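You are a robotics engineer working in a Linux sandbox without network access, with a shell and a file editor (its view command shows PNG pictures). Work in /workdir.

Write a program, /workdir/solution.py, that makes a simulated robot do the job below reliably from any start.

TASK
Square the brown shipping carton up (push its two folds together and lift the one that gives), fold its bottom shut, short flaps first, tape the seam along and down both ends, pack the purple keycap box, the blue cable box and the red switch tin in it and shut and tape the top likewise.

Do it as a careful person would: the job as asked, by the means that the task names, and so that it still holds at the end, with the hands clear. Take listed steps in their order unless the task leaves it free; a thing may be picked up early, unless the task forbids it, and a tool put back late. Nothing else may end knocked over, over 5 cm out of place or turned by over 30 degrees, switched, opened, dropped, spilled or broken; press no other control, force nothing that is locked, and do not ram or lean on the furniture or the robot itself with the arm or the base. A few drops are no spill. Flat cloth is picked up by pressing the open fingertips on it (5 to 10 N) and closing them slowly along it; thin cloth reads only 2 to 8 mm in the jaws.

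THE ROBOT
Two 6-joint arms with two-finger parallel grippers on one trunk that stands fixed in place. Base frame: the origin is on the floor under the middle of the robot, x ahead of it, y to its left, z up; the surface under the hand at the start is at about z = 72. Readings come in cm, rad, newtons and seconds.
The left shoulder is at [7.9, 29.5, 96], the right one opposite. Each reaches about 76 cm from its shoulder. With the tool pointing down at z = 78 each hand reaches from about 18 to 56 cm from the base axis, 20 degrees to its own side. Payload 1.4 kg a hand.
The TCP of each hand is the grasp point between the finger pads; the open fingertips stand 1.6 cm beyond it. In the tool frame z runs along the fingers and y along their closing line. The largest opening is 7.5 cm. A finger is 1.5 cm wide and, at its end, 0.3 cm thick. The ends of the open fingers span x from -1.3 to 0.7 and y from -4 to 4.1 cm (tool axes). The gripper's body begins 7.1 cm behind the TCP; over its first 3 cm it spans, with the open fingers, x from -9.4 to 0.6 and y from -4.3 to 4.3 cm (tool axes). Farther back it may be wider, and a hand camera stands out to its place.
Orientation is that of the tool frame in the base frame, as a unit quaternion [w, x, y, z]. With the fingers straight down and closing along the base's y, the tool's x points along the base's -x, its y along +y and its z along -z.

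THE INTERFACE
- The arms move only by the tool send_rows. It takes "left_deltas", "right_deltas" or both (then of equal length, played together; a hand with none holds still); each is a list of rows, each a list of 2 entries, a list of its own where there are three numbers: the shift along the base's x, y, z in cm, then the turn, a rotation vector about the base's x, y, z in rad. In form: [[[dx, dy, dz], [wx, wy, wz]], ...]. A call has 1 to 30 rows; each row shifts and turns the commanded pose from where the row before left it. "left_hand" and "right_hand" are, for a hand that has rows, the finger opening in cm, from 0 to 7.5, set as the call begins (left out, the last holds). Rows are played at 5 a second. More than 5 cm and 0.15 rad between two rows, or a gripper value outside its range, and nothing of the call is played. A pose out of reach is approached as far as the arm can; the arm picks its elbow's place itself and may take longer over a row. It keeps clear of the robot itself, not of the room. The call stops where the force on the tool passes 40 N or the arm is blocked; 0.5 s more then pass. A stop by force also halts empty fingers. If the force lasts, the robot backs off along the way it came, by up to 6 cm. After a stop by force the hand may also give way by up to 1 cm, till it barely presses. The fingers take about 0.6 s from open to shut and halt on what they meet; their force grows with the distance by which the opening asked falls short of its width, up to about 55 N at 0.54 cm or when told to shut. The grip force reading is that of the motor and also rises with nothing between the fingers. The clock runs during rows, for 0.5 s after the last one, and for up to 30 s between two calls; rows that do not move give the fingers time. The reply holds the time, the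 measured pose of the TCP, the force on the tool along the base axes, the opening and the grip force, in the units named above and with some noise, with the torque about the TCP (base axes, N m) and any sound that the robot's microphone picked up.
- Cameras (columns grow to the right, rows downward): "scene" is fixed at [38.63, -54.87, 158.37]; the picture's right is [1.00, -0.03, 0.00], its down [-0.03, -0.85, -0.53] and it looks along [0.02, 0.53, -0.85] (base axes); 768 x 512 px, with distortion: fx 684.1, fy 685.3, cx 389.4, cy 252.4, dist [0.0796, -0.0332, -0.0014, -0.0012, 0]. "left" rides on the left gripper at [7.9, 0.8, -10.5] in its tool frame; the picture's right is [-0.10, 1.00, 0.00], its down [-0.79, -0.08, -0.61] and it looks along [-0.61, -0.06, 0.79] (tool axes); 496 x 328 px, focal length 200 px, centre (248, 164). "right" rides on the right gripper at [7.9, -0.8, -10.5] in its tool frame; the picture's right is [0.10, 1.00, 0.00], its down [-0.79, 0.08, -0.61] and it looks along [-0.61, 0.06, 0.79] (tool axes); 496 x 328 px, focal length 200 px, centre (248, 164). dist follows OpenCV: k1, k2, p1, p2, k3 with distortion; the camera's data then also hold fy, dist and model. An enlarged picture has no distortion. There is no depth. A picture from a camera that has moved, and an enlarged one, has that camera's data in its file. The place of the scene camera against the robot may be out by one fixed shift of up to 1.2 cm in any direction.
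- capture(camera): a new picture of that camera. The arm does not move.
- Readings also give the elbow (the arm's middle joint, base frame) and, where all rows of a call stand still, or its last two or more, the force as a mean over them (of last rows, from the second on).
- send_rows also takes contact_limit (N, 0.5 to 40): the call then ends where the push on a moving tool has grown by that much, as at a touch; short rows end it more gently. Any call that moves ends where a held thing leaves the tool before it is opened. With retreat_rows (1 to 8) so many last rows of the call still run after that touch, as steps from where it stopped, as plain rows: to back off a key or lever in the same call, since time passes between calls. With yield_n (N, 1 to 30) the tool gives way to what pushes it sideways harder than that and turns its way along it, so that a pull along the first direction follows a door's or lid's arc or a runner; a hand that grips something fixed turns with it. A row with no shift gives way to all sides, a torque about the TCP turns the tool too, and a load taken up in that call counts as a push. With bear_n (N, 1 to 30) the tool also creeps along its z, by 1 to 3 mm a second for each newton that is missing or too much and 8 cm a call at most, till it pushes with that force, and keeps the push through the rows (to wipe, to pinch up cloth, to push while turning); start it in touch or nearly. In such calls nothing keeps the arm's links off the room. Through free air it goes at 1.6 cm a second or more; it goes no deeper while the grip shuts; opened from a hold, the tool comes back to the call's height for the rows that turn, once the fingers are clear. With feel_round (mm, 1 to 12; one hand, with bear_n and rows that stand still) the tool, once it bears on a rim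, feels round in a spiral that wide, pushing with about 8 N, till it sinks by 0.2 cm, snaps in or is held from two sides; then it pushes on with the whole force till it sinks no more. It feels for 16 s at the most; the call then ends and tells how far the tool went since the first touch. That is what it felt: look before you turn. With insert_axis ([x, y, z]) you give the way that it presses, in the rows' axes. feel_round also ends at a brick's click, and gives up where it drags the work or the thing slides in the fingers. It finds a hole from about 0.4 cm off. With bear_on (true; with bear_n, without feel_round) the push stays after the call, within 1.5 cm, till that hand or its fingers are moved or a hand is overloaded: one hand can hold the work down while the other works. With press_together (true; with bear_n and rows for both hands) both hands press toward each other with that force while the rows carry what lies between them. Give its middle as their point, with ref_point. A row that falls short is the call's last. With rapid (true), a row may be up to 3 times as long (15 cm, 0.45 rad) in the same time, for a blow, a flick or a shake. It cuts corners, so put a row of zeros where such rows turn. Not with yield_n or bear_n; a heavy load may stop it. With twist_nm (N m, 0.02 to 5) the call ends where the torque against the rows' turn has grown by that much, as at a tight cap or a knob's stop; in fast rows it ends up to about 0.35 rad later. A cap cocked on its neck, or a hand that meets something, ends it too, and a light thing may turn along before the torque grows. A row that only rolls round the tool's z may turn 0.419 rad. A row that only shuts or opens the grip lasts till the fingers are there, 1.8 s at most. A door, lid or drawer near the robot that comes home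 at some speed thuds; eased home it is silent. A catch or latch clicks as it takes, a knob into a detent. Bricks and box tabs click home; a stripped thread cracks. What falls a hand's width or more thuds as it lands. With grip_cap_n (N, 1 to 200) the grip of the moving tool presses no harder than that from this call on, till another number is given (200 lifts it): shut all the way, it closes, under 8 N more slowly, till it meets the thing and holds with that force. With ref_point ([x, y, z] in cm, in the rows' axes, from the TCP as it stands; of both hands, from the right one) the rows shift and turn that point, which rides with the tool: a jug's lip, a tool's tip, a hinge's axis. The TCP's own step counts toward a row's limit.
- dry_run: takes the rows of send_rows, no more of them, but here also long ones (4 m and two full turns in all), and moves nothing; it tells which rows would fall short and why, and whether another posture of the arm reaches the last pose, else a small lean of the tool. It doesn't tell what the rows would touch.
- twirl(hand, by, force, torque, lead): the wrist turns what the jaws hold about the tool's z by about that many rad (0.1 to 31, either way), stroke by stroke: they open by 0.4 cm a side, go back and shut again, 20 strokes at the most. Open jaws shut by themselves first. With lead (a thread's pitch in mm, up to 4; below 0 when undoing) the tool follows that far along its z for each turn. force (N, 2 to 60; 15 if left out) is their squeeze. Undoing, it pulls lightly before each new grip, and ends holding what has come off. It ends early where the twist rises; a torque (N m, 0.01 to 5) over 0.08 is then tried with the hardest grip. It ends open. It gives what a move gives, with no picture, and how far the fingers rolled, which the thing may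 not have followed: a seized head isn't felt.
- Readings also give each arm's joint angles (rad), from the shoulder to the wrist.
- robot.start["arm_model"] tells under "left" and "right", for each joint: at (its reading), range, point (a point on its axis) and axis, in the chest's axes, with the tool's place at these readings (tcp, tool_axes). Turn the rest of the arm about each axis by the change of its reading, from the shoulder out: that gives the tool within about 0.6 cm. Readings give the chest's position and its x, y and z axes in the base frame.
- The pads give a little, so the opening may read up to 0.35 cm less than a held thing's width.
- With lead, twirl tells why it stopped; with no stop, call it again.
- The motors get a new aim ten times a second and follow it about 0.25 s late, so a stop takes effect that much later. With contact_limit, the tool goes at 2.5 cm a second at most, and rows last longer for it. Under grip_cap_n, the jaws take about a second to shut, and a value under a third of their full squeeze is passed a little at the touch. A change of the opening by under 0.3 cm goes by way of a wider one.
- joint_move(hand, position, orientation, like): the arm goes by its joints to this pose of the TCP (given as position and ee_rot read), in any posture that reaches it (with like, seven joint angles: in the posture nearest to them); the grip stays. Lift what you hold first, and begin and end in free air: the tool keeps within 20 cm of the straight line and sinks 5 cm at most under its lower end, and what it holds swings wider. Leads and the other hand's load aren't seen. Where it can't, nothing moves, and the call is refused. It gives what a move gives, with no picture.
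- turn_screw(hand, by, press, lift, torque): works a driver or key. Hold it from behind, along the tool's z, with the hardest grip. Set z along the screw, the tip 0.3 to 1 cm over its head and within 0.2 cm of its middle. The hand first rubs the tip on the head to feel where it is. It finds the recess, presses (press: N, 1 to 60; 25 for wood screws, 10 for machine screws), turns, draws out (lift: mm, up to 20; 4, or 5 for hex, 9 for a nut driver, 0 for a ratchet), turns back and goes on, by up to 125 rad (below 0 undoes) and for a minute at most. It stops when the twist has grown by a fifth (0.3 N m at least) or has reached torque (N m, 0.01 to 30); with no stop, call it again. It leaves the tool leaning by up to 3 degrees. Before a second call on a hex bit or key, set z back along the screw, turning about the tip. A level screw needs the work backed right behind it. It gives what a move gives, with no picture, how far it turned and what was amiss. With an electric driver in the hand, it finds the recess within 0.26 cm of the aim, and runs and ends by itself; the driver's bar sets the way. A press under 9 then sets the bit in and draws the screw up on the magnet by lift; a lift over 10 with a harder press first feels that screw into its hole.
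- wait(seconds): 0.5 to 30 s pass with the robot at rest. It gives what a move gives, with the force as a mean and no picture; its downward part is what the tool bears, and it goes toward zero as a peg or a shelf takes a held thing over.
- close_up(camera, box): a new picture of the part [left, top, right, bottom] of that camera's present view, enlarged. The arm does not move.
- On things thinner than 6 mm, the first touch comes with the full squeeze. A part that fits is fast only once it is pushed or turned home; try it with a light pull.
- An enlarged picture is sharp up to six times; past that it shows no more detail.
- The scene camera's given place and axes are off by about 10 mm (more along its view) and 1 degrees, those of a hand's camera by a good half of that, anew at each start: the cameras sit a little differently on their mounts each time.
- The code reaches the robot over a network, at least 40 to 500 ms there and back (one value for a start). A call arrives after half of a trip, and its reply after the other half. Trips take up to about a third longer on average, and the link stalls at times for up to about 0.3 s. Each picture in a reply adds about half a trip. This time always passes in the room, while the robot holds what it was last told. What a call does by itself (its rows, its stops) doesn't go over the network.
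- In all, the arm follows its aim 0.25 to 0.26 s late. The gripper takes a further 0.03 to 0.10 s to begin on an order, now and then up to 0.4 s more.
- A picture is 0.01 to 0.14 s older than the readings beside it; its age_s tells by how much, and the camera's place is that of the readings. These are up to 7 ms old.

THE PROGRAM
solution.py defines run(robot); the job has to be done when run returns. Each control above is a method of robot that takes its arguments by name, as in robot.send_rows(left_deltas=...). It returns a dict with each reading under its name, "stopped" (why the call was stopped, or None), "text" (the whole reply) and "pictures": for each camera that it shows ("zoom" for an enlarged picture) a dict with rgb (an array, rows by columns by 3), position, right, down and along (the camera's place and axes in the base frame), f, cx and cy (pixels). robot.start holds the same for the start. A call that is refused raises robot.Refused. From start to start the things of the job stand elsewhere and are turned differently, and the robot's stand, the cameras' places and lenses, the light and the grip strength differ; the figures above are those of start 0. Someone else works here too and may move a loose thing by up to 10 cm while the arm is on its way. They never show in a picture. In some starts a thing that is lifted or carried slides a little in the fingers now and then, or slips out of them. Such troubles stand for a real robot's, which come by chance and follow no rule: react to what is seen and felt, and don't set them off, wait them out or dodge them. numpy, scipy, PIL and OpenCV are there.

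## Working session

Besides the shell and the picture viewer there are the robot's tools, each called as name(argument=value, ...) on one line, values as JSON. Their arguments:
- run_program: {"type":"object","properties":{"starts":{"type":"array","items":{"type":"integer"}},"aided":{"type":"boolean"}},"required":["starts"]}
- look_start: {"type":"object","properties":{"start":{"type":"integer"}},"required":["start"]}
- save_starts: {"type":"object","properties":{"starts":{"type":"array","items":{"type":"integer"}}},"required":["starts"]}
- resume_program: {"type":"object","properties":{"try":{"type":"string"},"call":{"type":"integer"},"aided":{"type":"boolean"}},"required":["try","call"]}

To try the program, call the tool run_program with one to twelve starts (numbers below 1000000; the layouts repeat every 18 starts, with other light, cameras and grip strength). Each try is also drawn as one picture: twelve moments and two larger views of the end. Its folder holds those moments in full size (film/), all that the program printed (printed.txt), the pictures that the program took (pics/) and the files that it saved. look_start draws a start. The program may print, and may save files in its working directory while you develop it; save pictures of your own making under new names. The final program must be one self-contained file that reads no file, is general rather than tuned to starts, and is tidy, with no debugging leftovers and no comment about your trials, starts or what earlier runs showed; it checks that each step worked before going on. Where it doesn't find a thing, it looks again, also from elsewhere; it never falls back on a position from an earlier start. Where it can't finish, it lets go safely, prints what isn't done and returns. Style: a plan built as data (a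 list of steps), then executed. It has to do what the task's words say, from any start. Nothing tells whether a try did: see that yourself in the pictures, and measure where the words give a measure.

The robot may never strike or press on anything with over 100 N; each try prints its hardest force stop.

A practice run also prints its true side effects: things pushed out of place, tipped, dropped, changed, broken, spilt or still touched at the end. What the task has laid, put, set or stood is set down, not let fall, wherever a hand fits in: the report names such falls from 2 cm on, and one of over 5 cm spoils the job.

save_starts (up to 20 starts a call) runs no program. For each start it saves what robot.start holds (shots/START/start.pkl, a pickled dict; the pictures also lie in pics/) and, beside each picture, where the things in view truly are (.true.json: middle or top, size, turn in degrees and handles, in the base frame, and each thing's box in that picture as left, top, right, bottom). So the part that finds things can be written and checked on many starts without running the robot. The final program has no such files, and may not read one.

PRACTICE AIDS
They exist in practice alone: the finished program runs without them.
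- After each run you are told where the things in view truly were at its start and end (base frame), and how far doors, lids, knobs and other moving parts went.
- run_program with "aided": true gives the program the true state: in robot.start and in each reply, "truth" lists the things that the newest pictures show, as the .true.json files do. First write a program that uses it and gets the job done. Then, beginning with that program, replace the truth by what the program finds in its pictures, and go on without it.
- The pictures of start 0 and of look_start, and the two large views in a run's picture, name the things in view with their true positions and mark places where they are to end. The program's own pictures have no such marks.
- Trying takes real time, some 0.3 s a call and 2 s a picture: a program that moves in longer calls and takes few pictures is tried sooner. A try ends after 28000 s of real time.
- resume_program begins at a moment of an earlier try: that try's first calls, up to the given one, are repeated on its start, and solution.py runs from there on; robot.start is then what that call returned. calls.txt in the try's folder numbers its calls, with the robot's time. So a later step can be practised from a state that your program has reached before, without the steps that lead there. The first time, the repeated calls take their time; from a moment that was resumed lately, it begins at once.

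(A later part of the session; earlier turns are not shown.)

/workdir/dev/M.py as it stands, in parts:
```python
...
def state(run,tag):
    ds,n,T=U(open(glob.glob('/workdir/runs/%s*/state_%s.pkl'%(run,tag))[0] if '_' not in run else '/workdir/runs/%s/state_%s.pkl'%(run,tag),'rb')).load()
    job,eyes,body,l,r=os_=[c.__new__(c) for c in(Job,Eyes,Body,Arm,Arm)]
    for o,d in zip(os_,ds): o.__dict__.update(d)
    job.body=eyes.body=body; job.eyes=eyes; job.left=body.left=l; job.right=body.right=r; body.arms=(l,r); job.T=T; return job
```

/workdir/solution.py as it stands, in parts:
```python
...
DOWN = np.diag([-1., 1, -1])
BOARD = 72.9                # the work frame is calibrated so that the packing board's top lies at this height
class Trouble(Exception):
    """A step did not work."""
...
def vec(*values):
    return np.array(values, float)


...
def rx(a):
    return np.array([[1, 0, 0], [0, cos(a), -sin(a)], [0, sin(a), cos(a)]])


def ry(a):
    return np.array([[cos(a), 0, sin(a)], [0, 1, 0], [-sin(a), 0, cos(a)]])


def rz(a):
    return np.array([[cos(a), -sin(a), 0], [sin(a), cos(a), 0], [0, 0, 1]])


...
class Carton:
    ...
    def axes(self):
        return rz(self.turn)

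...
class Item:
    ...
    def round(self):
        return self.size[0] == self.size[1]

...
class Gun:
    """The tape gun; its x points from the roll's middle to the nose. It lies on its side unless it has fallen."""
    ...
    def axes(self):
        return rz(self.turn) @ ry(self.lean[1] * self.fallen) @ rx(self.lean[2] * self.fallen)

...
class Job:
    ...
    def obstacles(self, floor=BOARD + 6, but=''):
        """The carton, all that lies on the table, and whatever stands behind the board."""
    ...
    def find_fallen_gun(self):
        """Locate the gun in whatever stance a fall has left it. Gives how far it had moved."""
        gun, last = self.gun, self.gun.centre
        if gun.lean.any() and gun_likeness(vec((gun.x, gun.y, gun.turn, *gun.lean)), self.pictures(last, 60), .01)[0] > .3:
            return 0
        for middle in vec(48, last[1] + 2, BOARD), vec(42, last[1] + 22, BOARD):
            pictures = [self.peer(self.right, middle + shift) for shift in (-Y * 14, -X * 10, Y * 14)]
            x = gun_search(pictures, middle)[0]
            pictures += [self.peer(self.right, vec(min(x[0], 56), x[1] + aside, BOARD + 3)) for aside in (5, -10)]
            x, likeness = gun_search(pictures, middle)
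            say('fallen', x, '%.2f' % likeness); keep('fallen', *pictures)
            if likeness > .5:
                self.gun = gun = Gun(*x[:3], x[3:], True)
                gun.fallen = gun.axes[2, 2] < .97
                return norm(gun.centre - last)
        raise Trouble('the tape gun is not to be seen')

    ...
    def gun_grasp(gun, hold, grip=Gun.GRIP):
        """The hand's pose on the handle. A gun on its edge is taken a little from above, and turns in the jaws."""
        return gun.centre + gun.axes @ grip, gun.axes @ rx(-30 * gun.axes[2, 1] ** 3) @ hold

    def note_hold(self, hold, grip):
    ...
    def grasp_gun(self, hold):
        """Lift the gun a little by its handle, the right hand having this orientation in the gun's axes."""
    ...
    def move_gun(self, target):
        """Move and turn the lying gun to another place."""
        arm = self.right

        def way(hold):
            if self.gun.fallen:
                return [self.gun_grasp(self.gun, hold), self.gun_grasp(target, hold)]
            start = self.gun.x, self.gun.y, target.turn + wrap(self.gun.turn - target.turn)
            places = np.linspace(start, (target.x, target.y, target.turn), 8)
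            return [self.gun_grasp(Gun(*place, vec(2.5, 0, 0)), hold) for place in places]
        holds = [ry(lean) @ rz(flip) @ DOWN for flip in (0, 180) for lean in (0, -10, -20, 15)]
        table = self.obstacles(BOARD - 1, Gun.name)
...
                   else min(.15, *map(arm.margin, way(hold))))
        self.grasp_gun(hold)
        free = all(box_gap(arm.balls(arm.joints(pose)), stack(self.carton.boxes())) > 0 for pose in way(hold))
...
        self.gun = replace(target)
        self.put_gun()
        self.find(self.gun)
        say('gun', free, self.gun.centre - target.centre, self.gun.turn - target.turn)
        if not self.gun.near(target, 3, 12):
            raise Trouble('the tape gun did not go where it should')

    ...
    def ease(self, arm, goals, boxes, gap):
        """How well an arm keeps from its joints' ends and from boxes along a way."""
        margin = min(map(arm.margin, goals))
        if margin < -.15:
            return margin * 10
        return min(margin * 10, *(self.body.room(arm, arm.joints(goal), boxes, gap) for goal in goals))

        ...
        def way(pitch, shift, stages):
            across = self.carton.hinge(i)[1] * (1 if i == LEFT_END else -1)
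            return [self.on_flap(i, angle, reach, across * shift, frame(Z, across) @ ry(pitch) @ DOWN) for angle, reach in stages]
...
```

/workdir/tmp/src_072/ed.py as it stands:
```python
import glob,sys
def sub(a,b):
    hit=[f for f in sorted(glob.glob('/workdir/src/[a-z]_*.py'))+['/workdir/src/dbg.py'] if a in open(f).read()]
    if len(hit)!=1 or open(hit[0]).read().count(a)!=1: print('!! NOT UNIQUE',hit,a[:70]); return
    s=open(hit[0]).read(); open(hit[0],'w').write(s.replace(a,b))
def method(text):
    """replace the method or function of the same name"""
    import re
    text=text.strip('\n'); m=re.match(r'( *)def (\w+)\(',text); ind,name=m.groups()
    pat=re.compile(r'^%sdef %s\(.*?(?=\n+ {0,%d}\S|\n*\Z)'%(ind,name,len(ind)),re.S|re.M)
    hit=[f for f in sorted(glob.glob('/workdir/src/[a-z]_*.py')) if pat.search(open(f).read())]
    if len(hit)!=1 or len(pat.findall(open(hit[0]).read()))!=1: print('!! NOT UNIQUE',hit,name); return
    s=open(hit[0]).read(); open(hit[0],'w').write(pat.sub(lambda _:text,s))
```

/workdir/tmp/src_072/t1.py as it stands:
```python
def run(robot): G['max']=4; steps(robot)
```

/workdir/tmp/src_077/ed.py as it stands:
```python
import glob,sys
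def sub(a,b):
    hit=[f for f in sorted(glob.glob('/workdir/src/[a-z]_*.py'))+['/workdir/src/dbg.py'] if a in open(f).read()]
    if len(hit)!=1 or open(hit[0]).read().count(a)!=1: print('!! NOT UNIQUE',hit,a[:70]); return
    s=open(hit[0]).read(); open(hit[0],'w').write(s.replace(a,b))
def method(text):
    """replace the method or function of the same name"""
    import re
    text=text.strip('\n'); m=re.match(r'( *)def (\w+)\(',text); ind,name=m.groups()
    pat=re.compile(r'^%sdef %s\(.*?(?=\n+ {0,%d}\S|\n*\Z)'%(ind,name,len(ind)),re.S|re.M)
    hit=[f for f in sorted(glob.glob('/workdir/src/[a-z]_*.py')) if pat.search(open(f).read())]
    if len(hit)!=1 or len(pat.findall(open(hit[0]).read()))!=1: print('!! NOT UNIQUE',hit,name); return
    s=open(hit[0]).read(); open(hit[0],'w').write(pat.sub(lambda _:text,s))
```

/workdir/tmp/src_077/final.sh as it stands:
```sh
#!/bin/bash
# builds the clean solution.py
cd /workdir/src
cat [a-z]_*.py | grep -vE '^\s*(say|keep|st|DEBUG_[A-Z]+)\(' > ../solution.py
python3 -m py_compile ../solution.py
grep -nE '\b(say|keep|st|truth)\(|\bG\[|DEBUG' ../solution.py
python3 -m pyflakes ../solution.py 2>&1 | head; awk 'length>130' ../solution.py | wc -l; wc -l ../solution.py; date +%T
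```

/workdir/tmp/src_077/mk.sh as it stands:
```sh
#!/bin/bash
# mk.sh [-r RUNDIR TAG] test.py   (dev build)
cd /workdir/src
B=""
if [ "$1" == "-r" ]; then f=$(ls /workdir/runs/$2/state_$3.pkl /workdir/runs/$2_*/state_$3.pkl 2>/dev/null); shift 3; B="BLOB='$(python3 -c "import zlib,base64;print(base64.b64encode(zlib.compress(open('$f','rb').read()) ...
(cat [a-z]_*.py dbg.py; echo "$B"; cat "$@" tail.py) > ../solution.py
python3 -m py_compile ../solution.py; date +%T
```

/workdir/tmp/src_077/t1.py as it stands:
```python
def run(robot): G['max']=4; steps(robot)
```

```bash
cd /workdir/src; cat > /tmp/e.py <<'E'
from ed import *
sub('''        return gun.centre + gun.axes @ grip, gun.axes @ rx(-30 * gun.axes[2, 1] ** 3) @ hold
''','''        return gun.centre + gun.axes @ grip, replace(gun, lean=np.clip(gun.lean, -58, 58)).axes @ hold
''')
sub('if likeness > .5:','if likeness > .42:')
sub('''        self.grasp_gun(hold)
        free =''','''        if self.gun.fallen and (self.gun.axes[2, 2] < -.6 or self.ease(arm, way(hold), table, 6) < -1):
            raise Trouble('the tape gun has fallen so that it cannot be taken')
        self.grasp_gun(hold)
        free =''')
E
PYTHONPATH=.:$PYTHONPATH python3 /tmp/e.py; ./mk.sh t1.py; cd ..; cat > /tmp/q.py <<'E'
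import sys; sys.path.insert(0,'dev')
from M import *
job=state('077_start227',21); job.carton=replace(job.carton,x=45.2,y=-16,turn=45); job.left.q=job.left.rest; t=job.gun; r=job.right
for x in ((49.2,-53.5,109.6,2.8,-20.1,-120.2),(48.5,-54.1,128.8,2.6,-22.8,-92.1),(55,-49.6,128,2.7,-21.2,-100.8),(45.6,-46.3,109.7,2.6,52.2,-96.6),(60.1,-58.6,100,2.,-22,-95)):
    job.gun=Gun(*x[:3],vec(*x[3:]),True); table=job.obstacles(BOARD-1,Gun.name)
    print(x,[round(job.ease(r,[job.gun_grasp(job.gun,h),job.gun_grasp(t,h)],table,6),1) for h in [ry(lean) @ rz(flip) @ DOWN for flip in (0, 180) for lean in (0, -10, -20, 15)]])
E
python3 /tmp/q.py | sed 's/np.float64//g'; cd src; ./final.sh; awk 'length>130{print FILENAME": "FNR": "$0}' ../solution.py
```

```text
14:40:39
(49.2, -53.5, 109.6, 2.8, -20.1, -120.2) [(-3.9), (-7.4), (-10.5), (-0.5), (-2.0), (-4.9), (-4.9), (1.9)]
(48.5, -54.1, 128.8, 2.6, -22.8, -92.1) [(-9.8), (-9.1), (-6.6), (-5.3), (-4.9), (-4.9), (-5.6), (-4.9)]
(55, -49.6, 128, 2.7, -21.2, -100.8) [(-6.8), (-10.3), (-8.3), (-2.7), (-4.9), (-4.9), (-4.9), (-4.9)]
(45.6, -46.3, 109.7, 2.6, 52.2, -96.6) [(-6.4), (-7.6), (-9.0), (-5.3), (2.0), (1.9), (1.9), (-0.6)]
(60.1, -58.6, 100, 2.0, -22, -95) [(0.8), (-4.9), (-4.9), (1.6), (-4.9), (-4.9), (-4.9), (-4.9)]
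python3.13: No module named pyflakes
7
2161 ../solution.py
14:40:40
../solution.py: 1161:         self.go(arm, max(((point + offset - R @ Eyes.LENS, R) for R in turns), key=lambda pose: self.ease(arm, [pose], boxes, 7.5)), 7.5)
../solution.py: 1279:         return tip(item.centre + axes @ (-offset, across / 50, item.size[2] / 2 - depth), axes @ rx(across) @ ry(along) @ DOWN)[:2]
../solution.py: 1758:                 goals[arm] = tip(middle + fold @ (Z * reach - inward * (off + .3)), R, fold @ inward * force * ramp(angle, 10, 40))
../solution.py: 1939:         pixels = picture.project(np.array([[carton.at(across, along * arm.sign, up) for across in (0, -5.3, 5.3)] for along, up in line]))
../solution.py: 1950:         return {arm: tip(vec(*place[:2], BOARD + height) + axes[:, 1] * arm.sign * (10.9 + out), R, -axes[:, 1] * arm.sign * force)
../solution.py: 2004:                        key=lambda option: min(self.ease(arm, [pose(up, *option)], boxes, 6), 1.6) - norm((option - last) / (30, 150)))
../solution.py: 2011:         points = np.array([self.carton.at(a, b, item.size[2] - 9.1) for a in np.arange(-7, 7.1, .5) for b in np.arange(-10, 10.1, .5)])
```

```bash
cd /workdir/src; ls; wc -l *.py; cat final.sh; cat mk.sh; cat h_gun.py
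```

```text
a_geom.py
b_arms.py
c_things.py
d_vision.py
dbg.py
dry.py
e_job.py
ed.py
f_see.py
fake.py
final.sh
g_items.py
h_gun.py
i_square.py
j_flaps.py
k_tape.py
l_pack.py
log.txt
m_plan.py
mk.sh
sab.py
state_0.pkl
state_1.pkl
t1.py
t2.py
t3.py
t4.py
tail.py
td.py
v001_blue.jpg
v002_blue.jpg
v003_blue.jpg
v004_blue.jpg
v005_survey.jpg
v006_survey.jpg
v007_survey.jpg
v008_survey.jpg
v009_fail58.jpg
v010_fail58.jpg
v011_fail58.jpg
v012_fail75.jpg
v013_fail75.jpg
v014_fail75.jpg
v015_fail92.jpg
v016_fail92.jpg
v017_fail92.jpg
v018_fail.jpg
v019_fail.jpg
v020_fail.jpg
   120 a_geom.py
   321 b_arms.py
   166 c_things.py
   364 d_vision.py
    81 dbg.py
    29 dry.py
   131 e_job.py
    13 ed.py
   165 f_see.py
    16 fake.py
   128 g_items.py
   119 h_gun.py
   171 i_square.py
   157 j_flaps.py
   137 k_tape.py
   124 l_pack.py
    98 m_plan.py
    20 sab.py
     1 t1.py
     1 t2.py
    16 t3.py
    13 t4.py
     7 tail.py
     5 td.py
  2403 total
#!/bin/bash
# builds the clean solution.py
cd /workdir/src
cat [a-z]_*.py | grep -vE '^\s*(say|keep|st|DEBUG_[A-Z]+)\(' > ../solution.py
python3 -m py_compile ../solution.py
grep -nE '\b(say|keep|st|truth)\(|\bG\[|DEBUG' ../solution.py
python3 -m pyflakes ../solution.py 2>&1 | head; awk 'length>130' ../solution.py | wc -l; wc -l ../solution.py; date +%T
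#!/bin/bash
# mk.sh [-r RUNDIR TAG] test.py   (dev build)
cd /workdir/src
B=""
if [ "$1" == "-r" ]; then f=$(ls /workdir/runs/$2/state_$3.pkl /workdir/runs/$2_*/state_$3.pkl 2>/dev/null); shift 3; B="BLOB='$(python3 -c "import zlib,base64;print(base64.b64encode(zlib.compress(open('$f','rb').read())).decode())")'"; fi
(cat [a-z]_*.py dbg.py; echo "$B"; cat "$@" tail.py) > ../solution.py
python3 -m py_compile ../solution.py; date +%T
    # ---- the tape gun

    @staticmethod
    def gun_grasp(gun, hold, grip=Gun.GRIP):
        """The hand's pose on the handle. A gun on its edge is taken a little from above, and turns in the jaws."""
        return gun.centre + gun.axes @ grip, replace(gun, lean=np.clip(gun.lean, -58, 58)).axes @ hold

    def note_hold(self, hold, grip):
        """Note the right hand's orientation and place in the axes of the gun that it holds."""
        self.gun_hold = hold, grip
        self.right.load = 4.2, (vec(-.25, -1.3, 0) - grip) @ hold, carry(Gun.BALLS, -grip @ hold, hold.T)

    def gun_has_slid(self):
        """Look whether the gun has slid along its handle or tipped in the fingers, and note how it sits."""
        picture, (p, R), gun = self.eyes.hand(self.right), self.right.pose, Gun(0, 0, 0)
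        pixels = picture.centre + np.mgrid[-150:150:5, -160:-22:4].reshape(2, -1).T
        red, boxes = picture.sample(picture.tones['red'], pixels) - .5, stack(gun.boxes())
        eye, rays = (picture.pose[0] - p) @ R, picture.rays(pixels, picture.pose) @ R

        def cover(change):
            hold = ry(change[1]) @ TAPING_HOLD
            return red @ (cast(boxes, gun.centre + Gun.GRIP - X * change[0] + hold @ eye, rays @ hold.T)[0] < 99)
        slide, tilt = max(np.mgrid[-2:10:.4, -32:33:4].reshape(2, -1).T, key=cover)
        say('hold %.1f %d' % (slide, tilt)); keep('hold', picture)
        slid = abs(slide) > 1.3 or abs(tilt) > 17
        if slid:
            self.note_hold(ry(tilt / 2) @ TAPING_HOLD, Gun.GRIP - X * slide)
        return slid

    def carry_gun(self, goal):
        """Bring the gun to a goal low over board and carton, so that it cannot fall far; else by any free way."""
        arm, room, boxes = self.right, self.body.room, self.obstacles(BOARD + 2, Gun.name)
        middles = np.linspace(*[p + R @ arm.load[1] for p, R in (arm.want, goal[:2])], 16)[1:-1]
        turns = [arm.place(q)[1] for q in np.linspace(arm.q, arm.joints(goal), 16)[1:-1]]

        def lowest(middle, R):
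            x, y, _ = np.maximum(middle, (0, self.gun.y, 0)) - R @ arm.load[1]
            poses = ((vec(x, y, z), R) for z in BOARD + np.arange(8, 45, 1.2))
            return next((pose for pose in poses if arm.margin(pose) > .08 and room(arm, arm.joints(pose), boxes) > 2), None)
        ways = [list(map(lowest, middles + np.outer(sin(np.arange(12, 180, 12)), bulge), turns))
                for bulge in ((0, -7, 0), (-5, -5, 0), (-5, -12, 0), (-10, -7, 0))]
        way = min(filter(all, ways), key=lambda way: sum(p[2] for p, _ in way), default=None)
        say('low way', way and [round(pose[0][2] - BOARD) for pose in way])
        if not way:
            return self.go(arm, goal)
        heights = maximum_filter1d([p[2] for p, _ in way], 3)
        self.body.move({arm: [(vec(*p[:2], z), R) for (p, R), z in zip(way, heights)] + [goal]})

    def grasp_gun(self, hold):
        """Lift the gun a little by its handle, the right hand having this orientation in the gun's axes."""
        arm, body = self.right, self.body

        def short(by):
            p, R = self.gun_grasp(self.gun, hold)
            return {arm: (p + R @ hold[2] * by, R)}
        self.approach(lambda: self.find(self.gun), lambda: short(8), 6)
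        body.move(short(4), step=2)
        body.move(short(0), step=1.2)
        body.settle(arm)
        body.shut(arm)
        self.check_grip(arm, 2.1, Gun.name)
        self.note_hold(hold, Gun.GRIP)
        body.move({arm: arm.by(Z * 2.5)}, step=1.2)

    def put_gun(self):
        """Lay the gun down where it is meant to lie."""
        body, arm = self.body, self.right
        p, R = self.gun_grasp(self.gun, *self.gun_hold)
        if norm(arm.pose[0] - p) > 5:
            self.carry_gun((p + Z * 4, R))
        body.move({arm: (p + Z * 2.5, R)}, step=2)
        body.move({arm: (p, R)}, step=.4)
        arm.load = self.gun_hold = None
        body.move({arm: (p, R)})
        body.grip(arm, 6)
        body.move({arm: (p + Z * 10, R)})

    def move_gun(self, target):
        """Move and turn the lying gun to another place."""
        arm = self.right

        def way(hold):
            if self.gun.fallen:
                return [self.gun_grasp(self.gun, hold), self.gun_grasp(target, hold)]
            start = self.gun.x, self.gun.y, target.turn + wrap(self.gun.turn - target.turn)
            places = np.linspace(start, (target.x, target.y, target.turn), 8)
            return [self.gun_grasp(Gun(*place, vec(2.5, 0, 0)), hold) for place in places]
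        holds = [ry(lean) @ rz(flip) @ DOWN for flip in (0, 180) for lean in (0, -10, -20, 15)]
        table = self.obstacles(BOARD - 1, Gun.name)
        hold = max(holds, key=lambda hold: self.ease(arm, way(hold), table, 6) if self.gun.fallen
                   else min(.15, *map(arm.margin, way(hold))))
        if self.gun.fallen and (self.gun.axes[2, 2] < -.6 or self.ease(arm, way(hold), table, 6) < -1):
            raise Trouble('the tape gun has fallen so that it cannot be taken')
        self.grasp_gun(hold)
        free = all(box_gap(arm.balls(arm.joints(pose)), stack(self.carton.boxes())) > 0 for pose in way(hold))
        self.body.move({arm: way(hold) if free and not self.gun.fallen else arm.by(Z * 8)})
        self.gun = replace(target)
        self.put_gun()
        self.find(self.gun)
        say('gun', free, self.gun.centre - target.centre, self.gun.turn - target.turn)
        if not self.gun.near(target, 3, 12):
            raise Trouble('the tape gun did not go where it should')

    def have_gun_at(self, target, distance, angle):
        self.find(self.gun)
        if not self.gun.near(target, distance, angle):
            self.move_gun(target)

    def turn_gun(self):
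        """Have the gun lie aside, turned so that the hand can take it with the camera toward its nose."""
        home = self.gun_home = self.gun_home or replace(self.gun)
        options = [Gun(np.clip(home.x, 38, 43), home.y - 5, turn) for turn in range(45, 100, 5)]
        ready = max(options, key=lambda gun: min(.2, self.right.margin(self.gun_grasp(gun, TAPING_HOLD))))
        self.have_gun_at(ready, 4.5, 16)

    def return_gun(self):
        if self.gun_home:
            self.have_gun_at(self.gun_home, 3, 12)
```

```bash
cat /tmp/q.py; cat /workdir/src/ed.py; cat /workdir/src/b_arms.py
```

```text
import sys; sys.path.insert(0,'dev')
from M import *
job=state('077_start227',21); job.carton=replace(job.carton,x=45.2,y=-16,turn=45); job.left.q=job.left.rest; t=job.gun; r=job.right
for x in ((49.2,-53.5,109.6,2.8,-20.1,-120.2),(48.5,-54.1,128.8,2.6,-22.8,-92.1),(55,-49.6,128,2.7,-21.2,-100.8),(45.6,-46.3,109.7,2.6,52.2,-96.6),(60.1,-58.6,100,2.,-22,-95)):
    job.gun=Gun(*x[:3],vec(*x[3:]),True); table=job.obstacles(BOARD-1,Gun.name)
    print(x,[round(job.ease(r,[job.gun_grasp(job.gun,h),job.gun_grasp(t,h)],table,6),1) for h in [ry(lean) @ rz(flip) @ DOWN for flip in (0, 180) for lean in (0, -10, -20, 15)]])
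import glob,sys
def sub(a,b):
    hit=[f for f in sorted(glob.glob('/workdir/src/[a-z]_*.py'))+['/workdir/src/dbg.py'] if a in open(f).read()]
    if len(hit)!=1 or open(hit[0]).read().count(a)!=1: print('!! NOT UNIQUE',hit,a[:70]); return
    s=open(hit[0]).read(); open(hit[0],'w').write(s.replace(a,b))
def method(text):
    """replace the method or function of the same name"""
    import re
    text=text.strip('\n'); m=re.match(r'( *)def (\w+)\(',text); ind,name=m.groups()
    pat=re.compile(r'^%sdef %s\(.*?(?=\n+ {0,%d}\S|\n*\Z)'%(ind,name,len(ind)),re.S|re.M)
    hit=[f for f in sorted(glob.glob('/workdir/src/[a-z]_*.py')) if pat.search(open(f).read())]
    if len(hit)!=1 or len(pat.findall(open(hit[0]).read()))!=1: print('!! NOT UNIQUE',hit,name); return
    s=open(hit[0]).read(); open(hit[0],'w').write(pat.sub(lambda _:text,s))
# ---------------------------------------------------------------- arms

LOW = vec(-2.58, -1.53, .7, -1.533, -1.533, -2.055)
HIGH = vec(2.58, 2.05, 3.05, 1.533, 1.533, 2.055)
STIFFNESS = vec(80, 80, 80, 10, 10, 10)             # N m per rad
MOST_LAG = .48                                      # a joint that lags by more counts as blocked
CHEST = stack([((4, 0, 88), np.eye(3), (12, 42.5, 2))])


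def hand_parts(gap):
    """The gripper as groups of balls in the tool frame; each group spans a convex part."""
    def finger(side, *corners):
        return [(x, side * (gap / 2 + y), z, .2) for x, z, thick in corners for y in (.2, thick - .2)]
    ends = (.5, 1.4, .4), (-.5, 1.4, .4), (.5, -.5, .7), (-2.3, -.5, .7), (.5, -2.3, 1), (-4, -2.3, 1)
    knee = (.5, -4.2, 1.8), (-3, -4.2, 1.8), (-5.8, -4.2, 1.8)
    root = (.5, -6.3, 2.6), (-3, -6.3, 2.6), (-6.3, -6.3, 2.6), (-9.6, -6.1, 2.6)
    parts = [finger(side, *knee, *rest) for side in (1, -1) for rest in (ends, root)]
    parts.append([(x, y, -8.1, 1.1) for x in (-.5, -3.2, -6, -8.7) for y in (-3.5, 0, 3.5)])
    parts.append([(-4.5, 0, z, 2.9) for z in (-11, -14)])
    parts.append([(x, 0, -12.5, .7) for x in (0, 2, 4, 6)] + [(8.9, 0, -12.3, 2)])
    return [np.array(part) for part in parts]


class Arm:
    """One arm's kinematics and commanded state. Joint angles are those that the motors read."""

    def __init__(self, name, sign):
        self.name, self.sign = name, sign
        self.base = vec(6, 30 * sign, 96)
        self.zero, self.shift, self.mount = np.zeros(6), np.zeros(3), np.zeros(6)
        self.friction = vec(7, 21, 17, 13, 9, 11) / 1000
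        self.load = None                            # weight, its centre and its balls, in the tool frame
        self.read = self.q = self.command = self.want = self.gap = self.rest = None
        self.slip, self.bias, self.push = np.zeros(6), np.zeros(6), np.zeros(6)

    def chain(self, q, shift=0):
        """Points and axes of the six joints, and the tool's pose."""
        q = np.degrees(q)
        turret = rz(q[0])
        upper, fore, wrist = (turret @ ry(a) for a in (q[1], q[1] + q[2] - 90, q[1] + q[2] + q[3] - 90))
        R = wrist @ rz(q[4]) @ rx(q[5]) @ ry(90)
        points = np.cumsum([self.base + shift, turret[:, 0] * 2, upper[:, 2] * 26.4, fore @ (24.5, 0, 6),
                            wrist[:, 0] * 7.4, np.zeros(3)], axis=0)
        axes = np.array([Z, *[turret[:, 1]] * 3, wrist[:, 2], R[:, 2]])
        return points, axes, (points[5] + R @ (4.4, 0, 16.63), R)

    def inverse(self, p, R):
        w = p - R @ (4.4, 0, 16.63) - self.base
        M = rz(-bearing(w)) @ R @ ry(-90)
        pitch = (np.arctan2(-M[2, 0], M[0, 0]) + 2) % (2 * np.pi) - 2
        out, up = np.hypot(w[0], w[1]) - 2 - 7.4 * np.cos(pitch), w[2] + 7.4 * np.sin(pitch)
        upper, fore = 26.4, np.hypot(24.5, 6)
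        bend = np.arccos(np.clip((out ** 2 + up ** 2 - upper ** 2 - fore ** 2) / (2 * upper * fore), -1, 1))
        shoulder = np.arctan2(out, up) - np.arctan2(fore * np.sin(bend), upper + fore * np.cos(bend))
        elbow = bend + np.arctan2(6, 24.5)
        return vec(np.arctan2(w[1], w[0]), shoulder, elbow, pitch + np.pi / 2 - shoulder - elbow,
                   np.arcsin(np.clip(M[1, 0], -1, 1)), np.arctan2(-M[1, 2], M[1, 1]))

    def place(self, q):
        """Where the tool truly is at these readings."""
        return self.chain(q + self.zero, self.shift)[2]

    def jacobian(self, q, at=None):
        points, axes, (p, _) = self.chain(q + self.zero, self.shift)
        return np.c_[np.cross(axes, ((p if at is None else at) - points) / 100), axes].T

    def limits(self):
        return np.maximum(LOW, LOW - .03 - self.zero), np.minimum(HIGH, HIGH + .03 - self.zero)

    def margin(self, goal):
        """How far the joints stay from their ends at a pose; below zero it is out of reach."""
        q = self.inverse(goal[0] - self.shift, goal[1]) - self.zero
        low, high = self.limits()
        return min((q - low).min(), (high - q).min())

    def joints(self, goal):
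        """Readings for a true pose. At a joint's end the tool leans rather than miss its place."""
        p, R = goal[:2]
        low, high = self.limits()
        free = self.inverse(p - self.shift, R) - self.zero
        q = np.clip(free, low, high)
        weight = vec(1, 1, 1, .02, .02, .02)
        for _ in range(8 if (q != free).any() else 0):
            now = self.place(q)
            miss = np.r_[(p - now[0]) / 100, rotvec(R @ now[1].T)] * weight
            system = np.vstack([self.jacobian(q) * weight[:, None], np.eye(6) * .005])
            q = q + lsq_linear(system, np.r_[miss, np.zeros(6)], (low - q - 1e-9, high - q + 1e-9), method='bvls').x
        return q

    def parts(self, q, gap=None):
        """Hand, links and load as groups of balls."""
        points, axes, pose = self.chain(q + self.zero, self.shift)
        _, shoulder, elbow, wrist, yoke, _ = points
        ridge = elbow + unit(np.cross(wrist - elbow, axes[1])) * 6
        links = [[(*yoke, 3.8), (*(yoke + axes[4] * 6.5), 4), (*wrist, 4.5)],
                 [(*p, 3.5) for p in np.linspace(wrist, ridge, 6)],
                 [(*p, 4.5) for p in np.linspace(shoulder, elbow, 6)] + [(*ridge, 4.5)]]
        tool = hand_parts(self.gap if gap is None else gap) + ([self.load[2]] if self.load else [])
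        return [carry(part, *pose) for part in tool] + [np.array(link) for link in links]

    def balls(self, q, gap=None):
        return np.vstack(self.parts(q, gap))

    def weight(self, R):
        """The wrench that bears the load."""
        if not self.load:
            return np.zeros(6)
        return np.r_[Z, np.cross(R @ self.load[1] / 100, Z)] * self.load[0]

    def aim(self, pose, push):
        """The command that brings the soft joints to a pose against friction, load and the wanted push."""
        q = self.joints(pose)
        self.slip = np.clip(self.slip + (q - self.q) / .004, -1, 1)
        self.q, self.want, self.push = q, pose, push
        lead = self.slip * self.friction + self.bias + self.jacobian(q).T @ (push + self.weight(pose[1])) / STIFFNESS
        return self.chain(np.clip(q + lead, LOW, HIGH))[2]

    def felt(self, at):
        """The force that the tool puts on the world at a point, from the lag of the joints."""
        torque = (self.lag - self.slip * self.friction / 2) * STIFFNESS
        torque -= self.jacobian(self.read).T @ self.weight(self.pose[1])
        trust = 1 / (self.friction * STIFFNESS)
        return np.linalg.lstsq(self.jacobian(self.read, at)[:3].T * trust[:, None], torque * trust, rcond=None)[0]

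    def sync(self):
        """Take the measured pose as the wanted one."""
        self.q, self.want = self.read, self.pose
        self.slip, self.bias, self.push = np.zeros(6), np.zeros(6), np.zeros(6)

    def by(self, shift, turn=np.eye(3)):
        return self.want[0] + shift, turn @ self.want[1]

    @property
    def pose(self):
        return self.place(self.read)

    @property
    def lag(self):
        return self.inverse(*self.command) - self.read

    @property
    def tip(self):
        p, R = self.pose
        return p + 1.6 * R[:, 2]

    @property
    def away(self):
        return self.place(self.rest)

    def choose_rest(self, eye):
        """Choose a posture out at the side that hides little of the work from a camera."""
        rays = np.mgrid[22:63:4, -46:39:4, BOARD:BOARD + 21:20].reshape(3, -1).T - eye
        rays /= np.linalg.norm(rays, axis=1, keepdims=True)

        def hidden(q):
            balls = self.balls(q)
            return (np.linalg.norm(np.cross(rays[:, None], balls[:, :3] - eye), axis=2) < balls[:, 3] + 2).any(1).mean()
        self.rest = min((vec(self.sign * swing, *fold, 0, 0) for swing in (.8, 1.1, 1.4, 1.6)
                         for fold in ((-.25, 1.65, 1.15), (.1, 2.1, .5), (.45, 1.7, .3), (-.5, 2.4, .1))),
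                        key=lambda q: hidden(q) + abs(q[0]) / 30)


class Body:
    """Both arms, moved together through the robot's calls."""

    def __init__(self, robot):
        self.robot = robot
        self.left, self.right = self.arms = Arm('left', 1), Arm('right', -1)
        self.note(robot.start)
        for arm in self.arms:
            arm.sync()
            arm.command = arm.pose
            arm.choose_rest(vec(*robot.start['pictures']['scene']['position']))

    def note(self, reply):
        for arm in self.arms:
            if arm.name + '_position' in reply:
                R = Rotation.from_quat(np.roll(reply[arm.name + '_ee_rot'], -1)).as_matrix()
                arm.read = arm.inverse(vec(*reply[arm.name + '_position']), R)
                arm.gap = reply[arm.name + '_finger_gap']
        return reply

    def call(self, name, **arguments):
        return self.note(getattr(self.robot, name)(**arguments))

    def other(self, arm):
        return self.right if arm is self.left else self.left

    def play(self, paths, grips=None, **options):
        """Send lists of commanded poses, one list for each moving arm."""
        rows = {arm: [arm.command] for arm in paths}
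        for poses in zip(*paths.values()):
            last = [rows[arm][-1] for arm in paths]
            n = 1 + int(max(max(norm(b[0] - a[0]) / 4.8, norm(rotvec(b[1] @ a[1].T)) / .145)
                            for a, b in zip(last, poses)))
            for arm, a, b in zip(paths, last, poses):
                rows[arm] += [between(a, b, (i + 1) / n) for i in range(n)]
        options.update({arm.name + '_hand': float(gap) for arm, gap in (grips or {}).items()})
        for arm, poses in rows.items():
            options[arm.name + '_deltas'] = [[(b[0] - a[0]).tolist(), rotvec(b[1] @ a[1].T).tolist()]
                                             for a, b in zip(poses, poses[1:31])]
        gaps = {arm: arm.gap for arm in self.arms}
        reply = self.call('send_rows', **options)
        text, stopped = reply['text'], reply['stopped']
        ended = re.search(r'(?:stopped in|as far as the arm can:) rows? (\d+)', text)
        done = int(ended.group(1)) if ended else 30
        if stopped:                                 # a stop also resets the command of a hand that holds still
            rows = {arm: rows.get(arm, [arm.command] * max(map(len, rows.values()))) for arm in self.arms}
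        for arm, poses in rows.items():
            arm.command = arm.chain(arm.read)[2] if stopped else poses[min(done, len(poses) - 1)]
            if arm.name + ' hand out of reach' in text:
                arm.command = between(poses[done - 1], arm.command, .3)
                self.reset(arm)
        emptied = [arm for arm in self.arms if f'({arm.name} hand): the held thing left' in text]
        let_go = emptied and not any(arm.load for arm in emptied)
        short = any(float(cm) > 1 or float(rad) > .1 for cm, rad in re.findall(r'short by ([\d.]+) cm and ([\d.]+) rad', text))
        if short or stopped and not let_go:
            for arm in rows:
                arm.sync()
                if arm in emptied and arm.gap < gaps[arm] - .3:
                    arm.load = None
            raise (Blocked if 'blocked' in text else Trouble)(stopped or 'a move fell short')
        rest = {arm: poses[done + 1:] for arm, poses in rows.items()}
        if any(rest.values()):
            self.play(rest)

    def reset(self, arm):
        """Bring an arm's commanded pose back to its measured one."""
        p, R = arm.chain(arm.read)[2]
        with suppress(self.robot.Refused):
            self.call('joint_move', hand=arm.name, position=p.tolist(),
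                      orientation=np.roll(Rotation.from_matrix(R).as_quat(), 1).tolist())
            arm.command = p, R

    def move(self, goals, grips=None, step=3., turn=6.5, hold=1, **options):
        """Go straight through goals (one or a list for each arm), by at most so much a row."""
        goals = {arm: goal if isinstance(goal, list) else [goal] for arm, goal in goals.items()}
        for arm in grips or {}:
            goals.setdefault(arm, [(*arm.want, arm.push)])
        paths = {arm: [] for arm in goals}
        for i in range(max(map(len, goals.values()))):
            legs = {}
            for arm, way in goals.items():
                p, R, *push = way[min(i, len(way) - 1)]
                legs[arm] = arm.want, (p, R), arm.push, np.r_[(*push, np.zeros(6))][:6]
            n = max(max(norm(b[0] - a[0]) / step, np.degrees(norm(rotvec(b[1] @ a[1].T))) / turn, norm(g - f) / 2.5)
                    for a, b, f, g in legs.values())
            shares = np.linspace(0, 1, int(n - 1e-6) + 2)[1:]
            for arm, (a, b, f, g) in legs.items():
                paths[arm] += [arm.aim(between(a, b, t), f + (g - f) * t) for t in shares]
        self.play({arm: path + path[-1:] * hold for arm, path in paths.items()}, grips, **options)

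    def both(self, stages, **pace):
        """Move both arms through stages, each of which has a goal for either arm."""
        self.move({arm: [stage[arm] for stage in stages] for arm in self.arms}, **pace)

    def grip(self, arm, gap):
        self.move({}, {arm: gap}, hold=4)

    def shut(self, arm, squeeze=200):
        self.move({}, {arm: 0}, hold=6, grip_cap_n=squeeze)

    def settle(self, *arms):
        """Take out what the joints' friction has left of a move in free air."""
        off = [arm for arm in arms if norm(arm.pose[0] - arm.place(arm.q)[0]) > .2]
        for arm in off:
            miss = arm.q - arm.read
            large = np.abs(miss) > vec(2, 2, 2, 4, 4, 4) / 1000
            arm.slip = np.where(large, np.sign(miss), arm.slip)
            arm.bias = np.clip(arm.bias + large * miss * .8, -arm.friction, arm.friction)
        if off:
            self.play({arm: [arm.aim(arm.want, arm.push)] * 2 for arm in off})

    def room(self, arm, q, boxes, gap=None):
        return self.clearances(arm, q, boxes, gap).min()

    def clearances(self, arm, q, boxes, gap=None):
        """An arm's clearance from each of some boxes, from the chest, from its own upper arm and from the other arm."""
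        *hand, wrist, forearm, upper = arm.parts(q, gap)
        balls = np.vstack([*hand, wrist, forearm, upper])
        return np.r_[box_gap(balls, boxes, 0), box_gap(balls[:-len(upper)], CHEST),
                     ball_gap(np.vstack(hand), upper) - 1, self.apart(arm, q, balls)]

    def apart(self, arm, q, balls=None):
        """How much nearer an arm may come to the other one."""
        other = self.other(arm)
        return ball_gap(arm.balls(q) if balls is None else balls, other.balls(other.q)) - 4

    def travel(self, arm, goal, boxes, gap=None):
        """Go to a pose by the joints, round whatever is in the way."""
        start, end = arm.q, arm.joints(goal)
        wide = max(arm.gap, gap or 0)
        grips = None if gap is None or abs(gap - arm.gap) < .15 else {arm: gap}
        if norm(end - start) < .02 and not grips:
            return
        first, last = (self.clearances(arm, q, boxes, wide) - .3 for q in (start, end))

        def spread(way, pace):
            return np.vstack([np.linspace(a, b, int(np.abs((b - a) * (2, 2, 2, 1, 1, 1)).max() / pace) + 2)[1:]
                              for a, b in zip(way, way[1:])])

        def clear(way):
            steps = spread(way, .08)
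            return all((self.clearances(arm, q, boxes, wide)
                        > np.minimum(first + 4 * norm(q - start), last + 4 * norm(q - end)).clip(max=2)).all()
                       for q in np.vstack([steps[2::5], steps]))
        rng = np.random.default_rng(0)
        for attempt in range(400):
            way = [start, end]
            if attempt:
                reach = min(.25 + attempt / 80, 1)
                lift = vec(0, -.7, 0, 0, 0, 0) * rng.random() + rng.normal(size=6) * vec(.25, .15, .3, .4, .3, .3)
                way[1:1] = [np.clip(start + (end - start) * t + (lift + rng.normal(size=6) * .1) * reach, *arm.limits())
                            for t in (rng.uniform(0, .4), rng.uniform(.6, 1))]
            if clear(way):
                arm.bias = np.zeros(6)
                path = [arm.aim(arm.place(q), np.zeros(6)) for q in spread(way, .13)]
                return self.play({arm: path + path[-1:]}, grips)
        raise Trouble(f'no free way for the {arm.name} arm')
```

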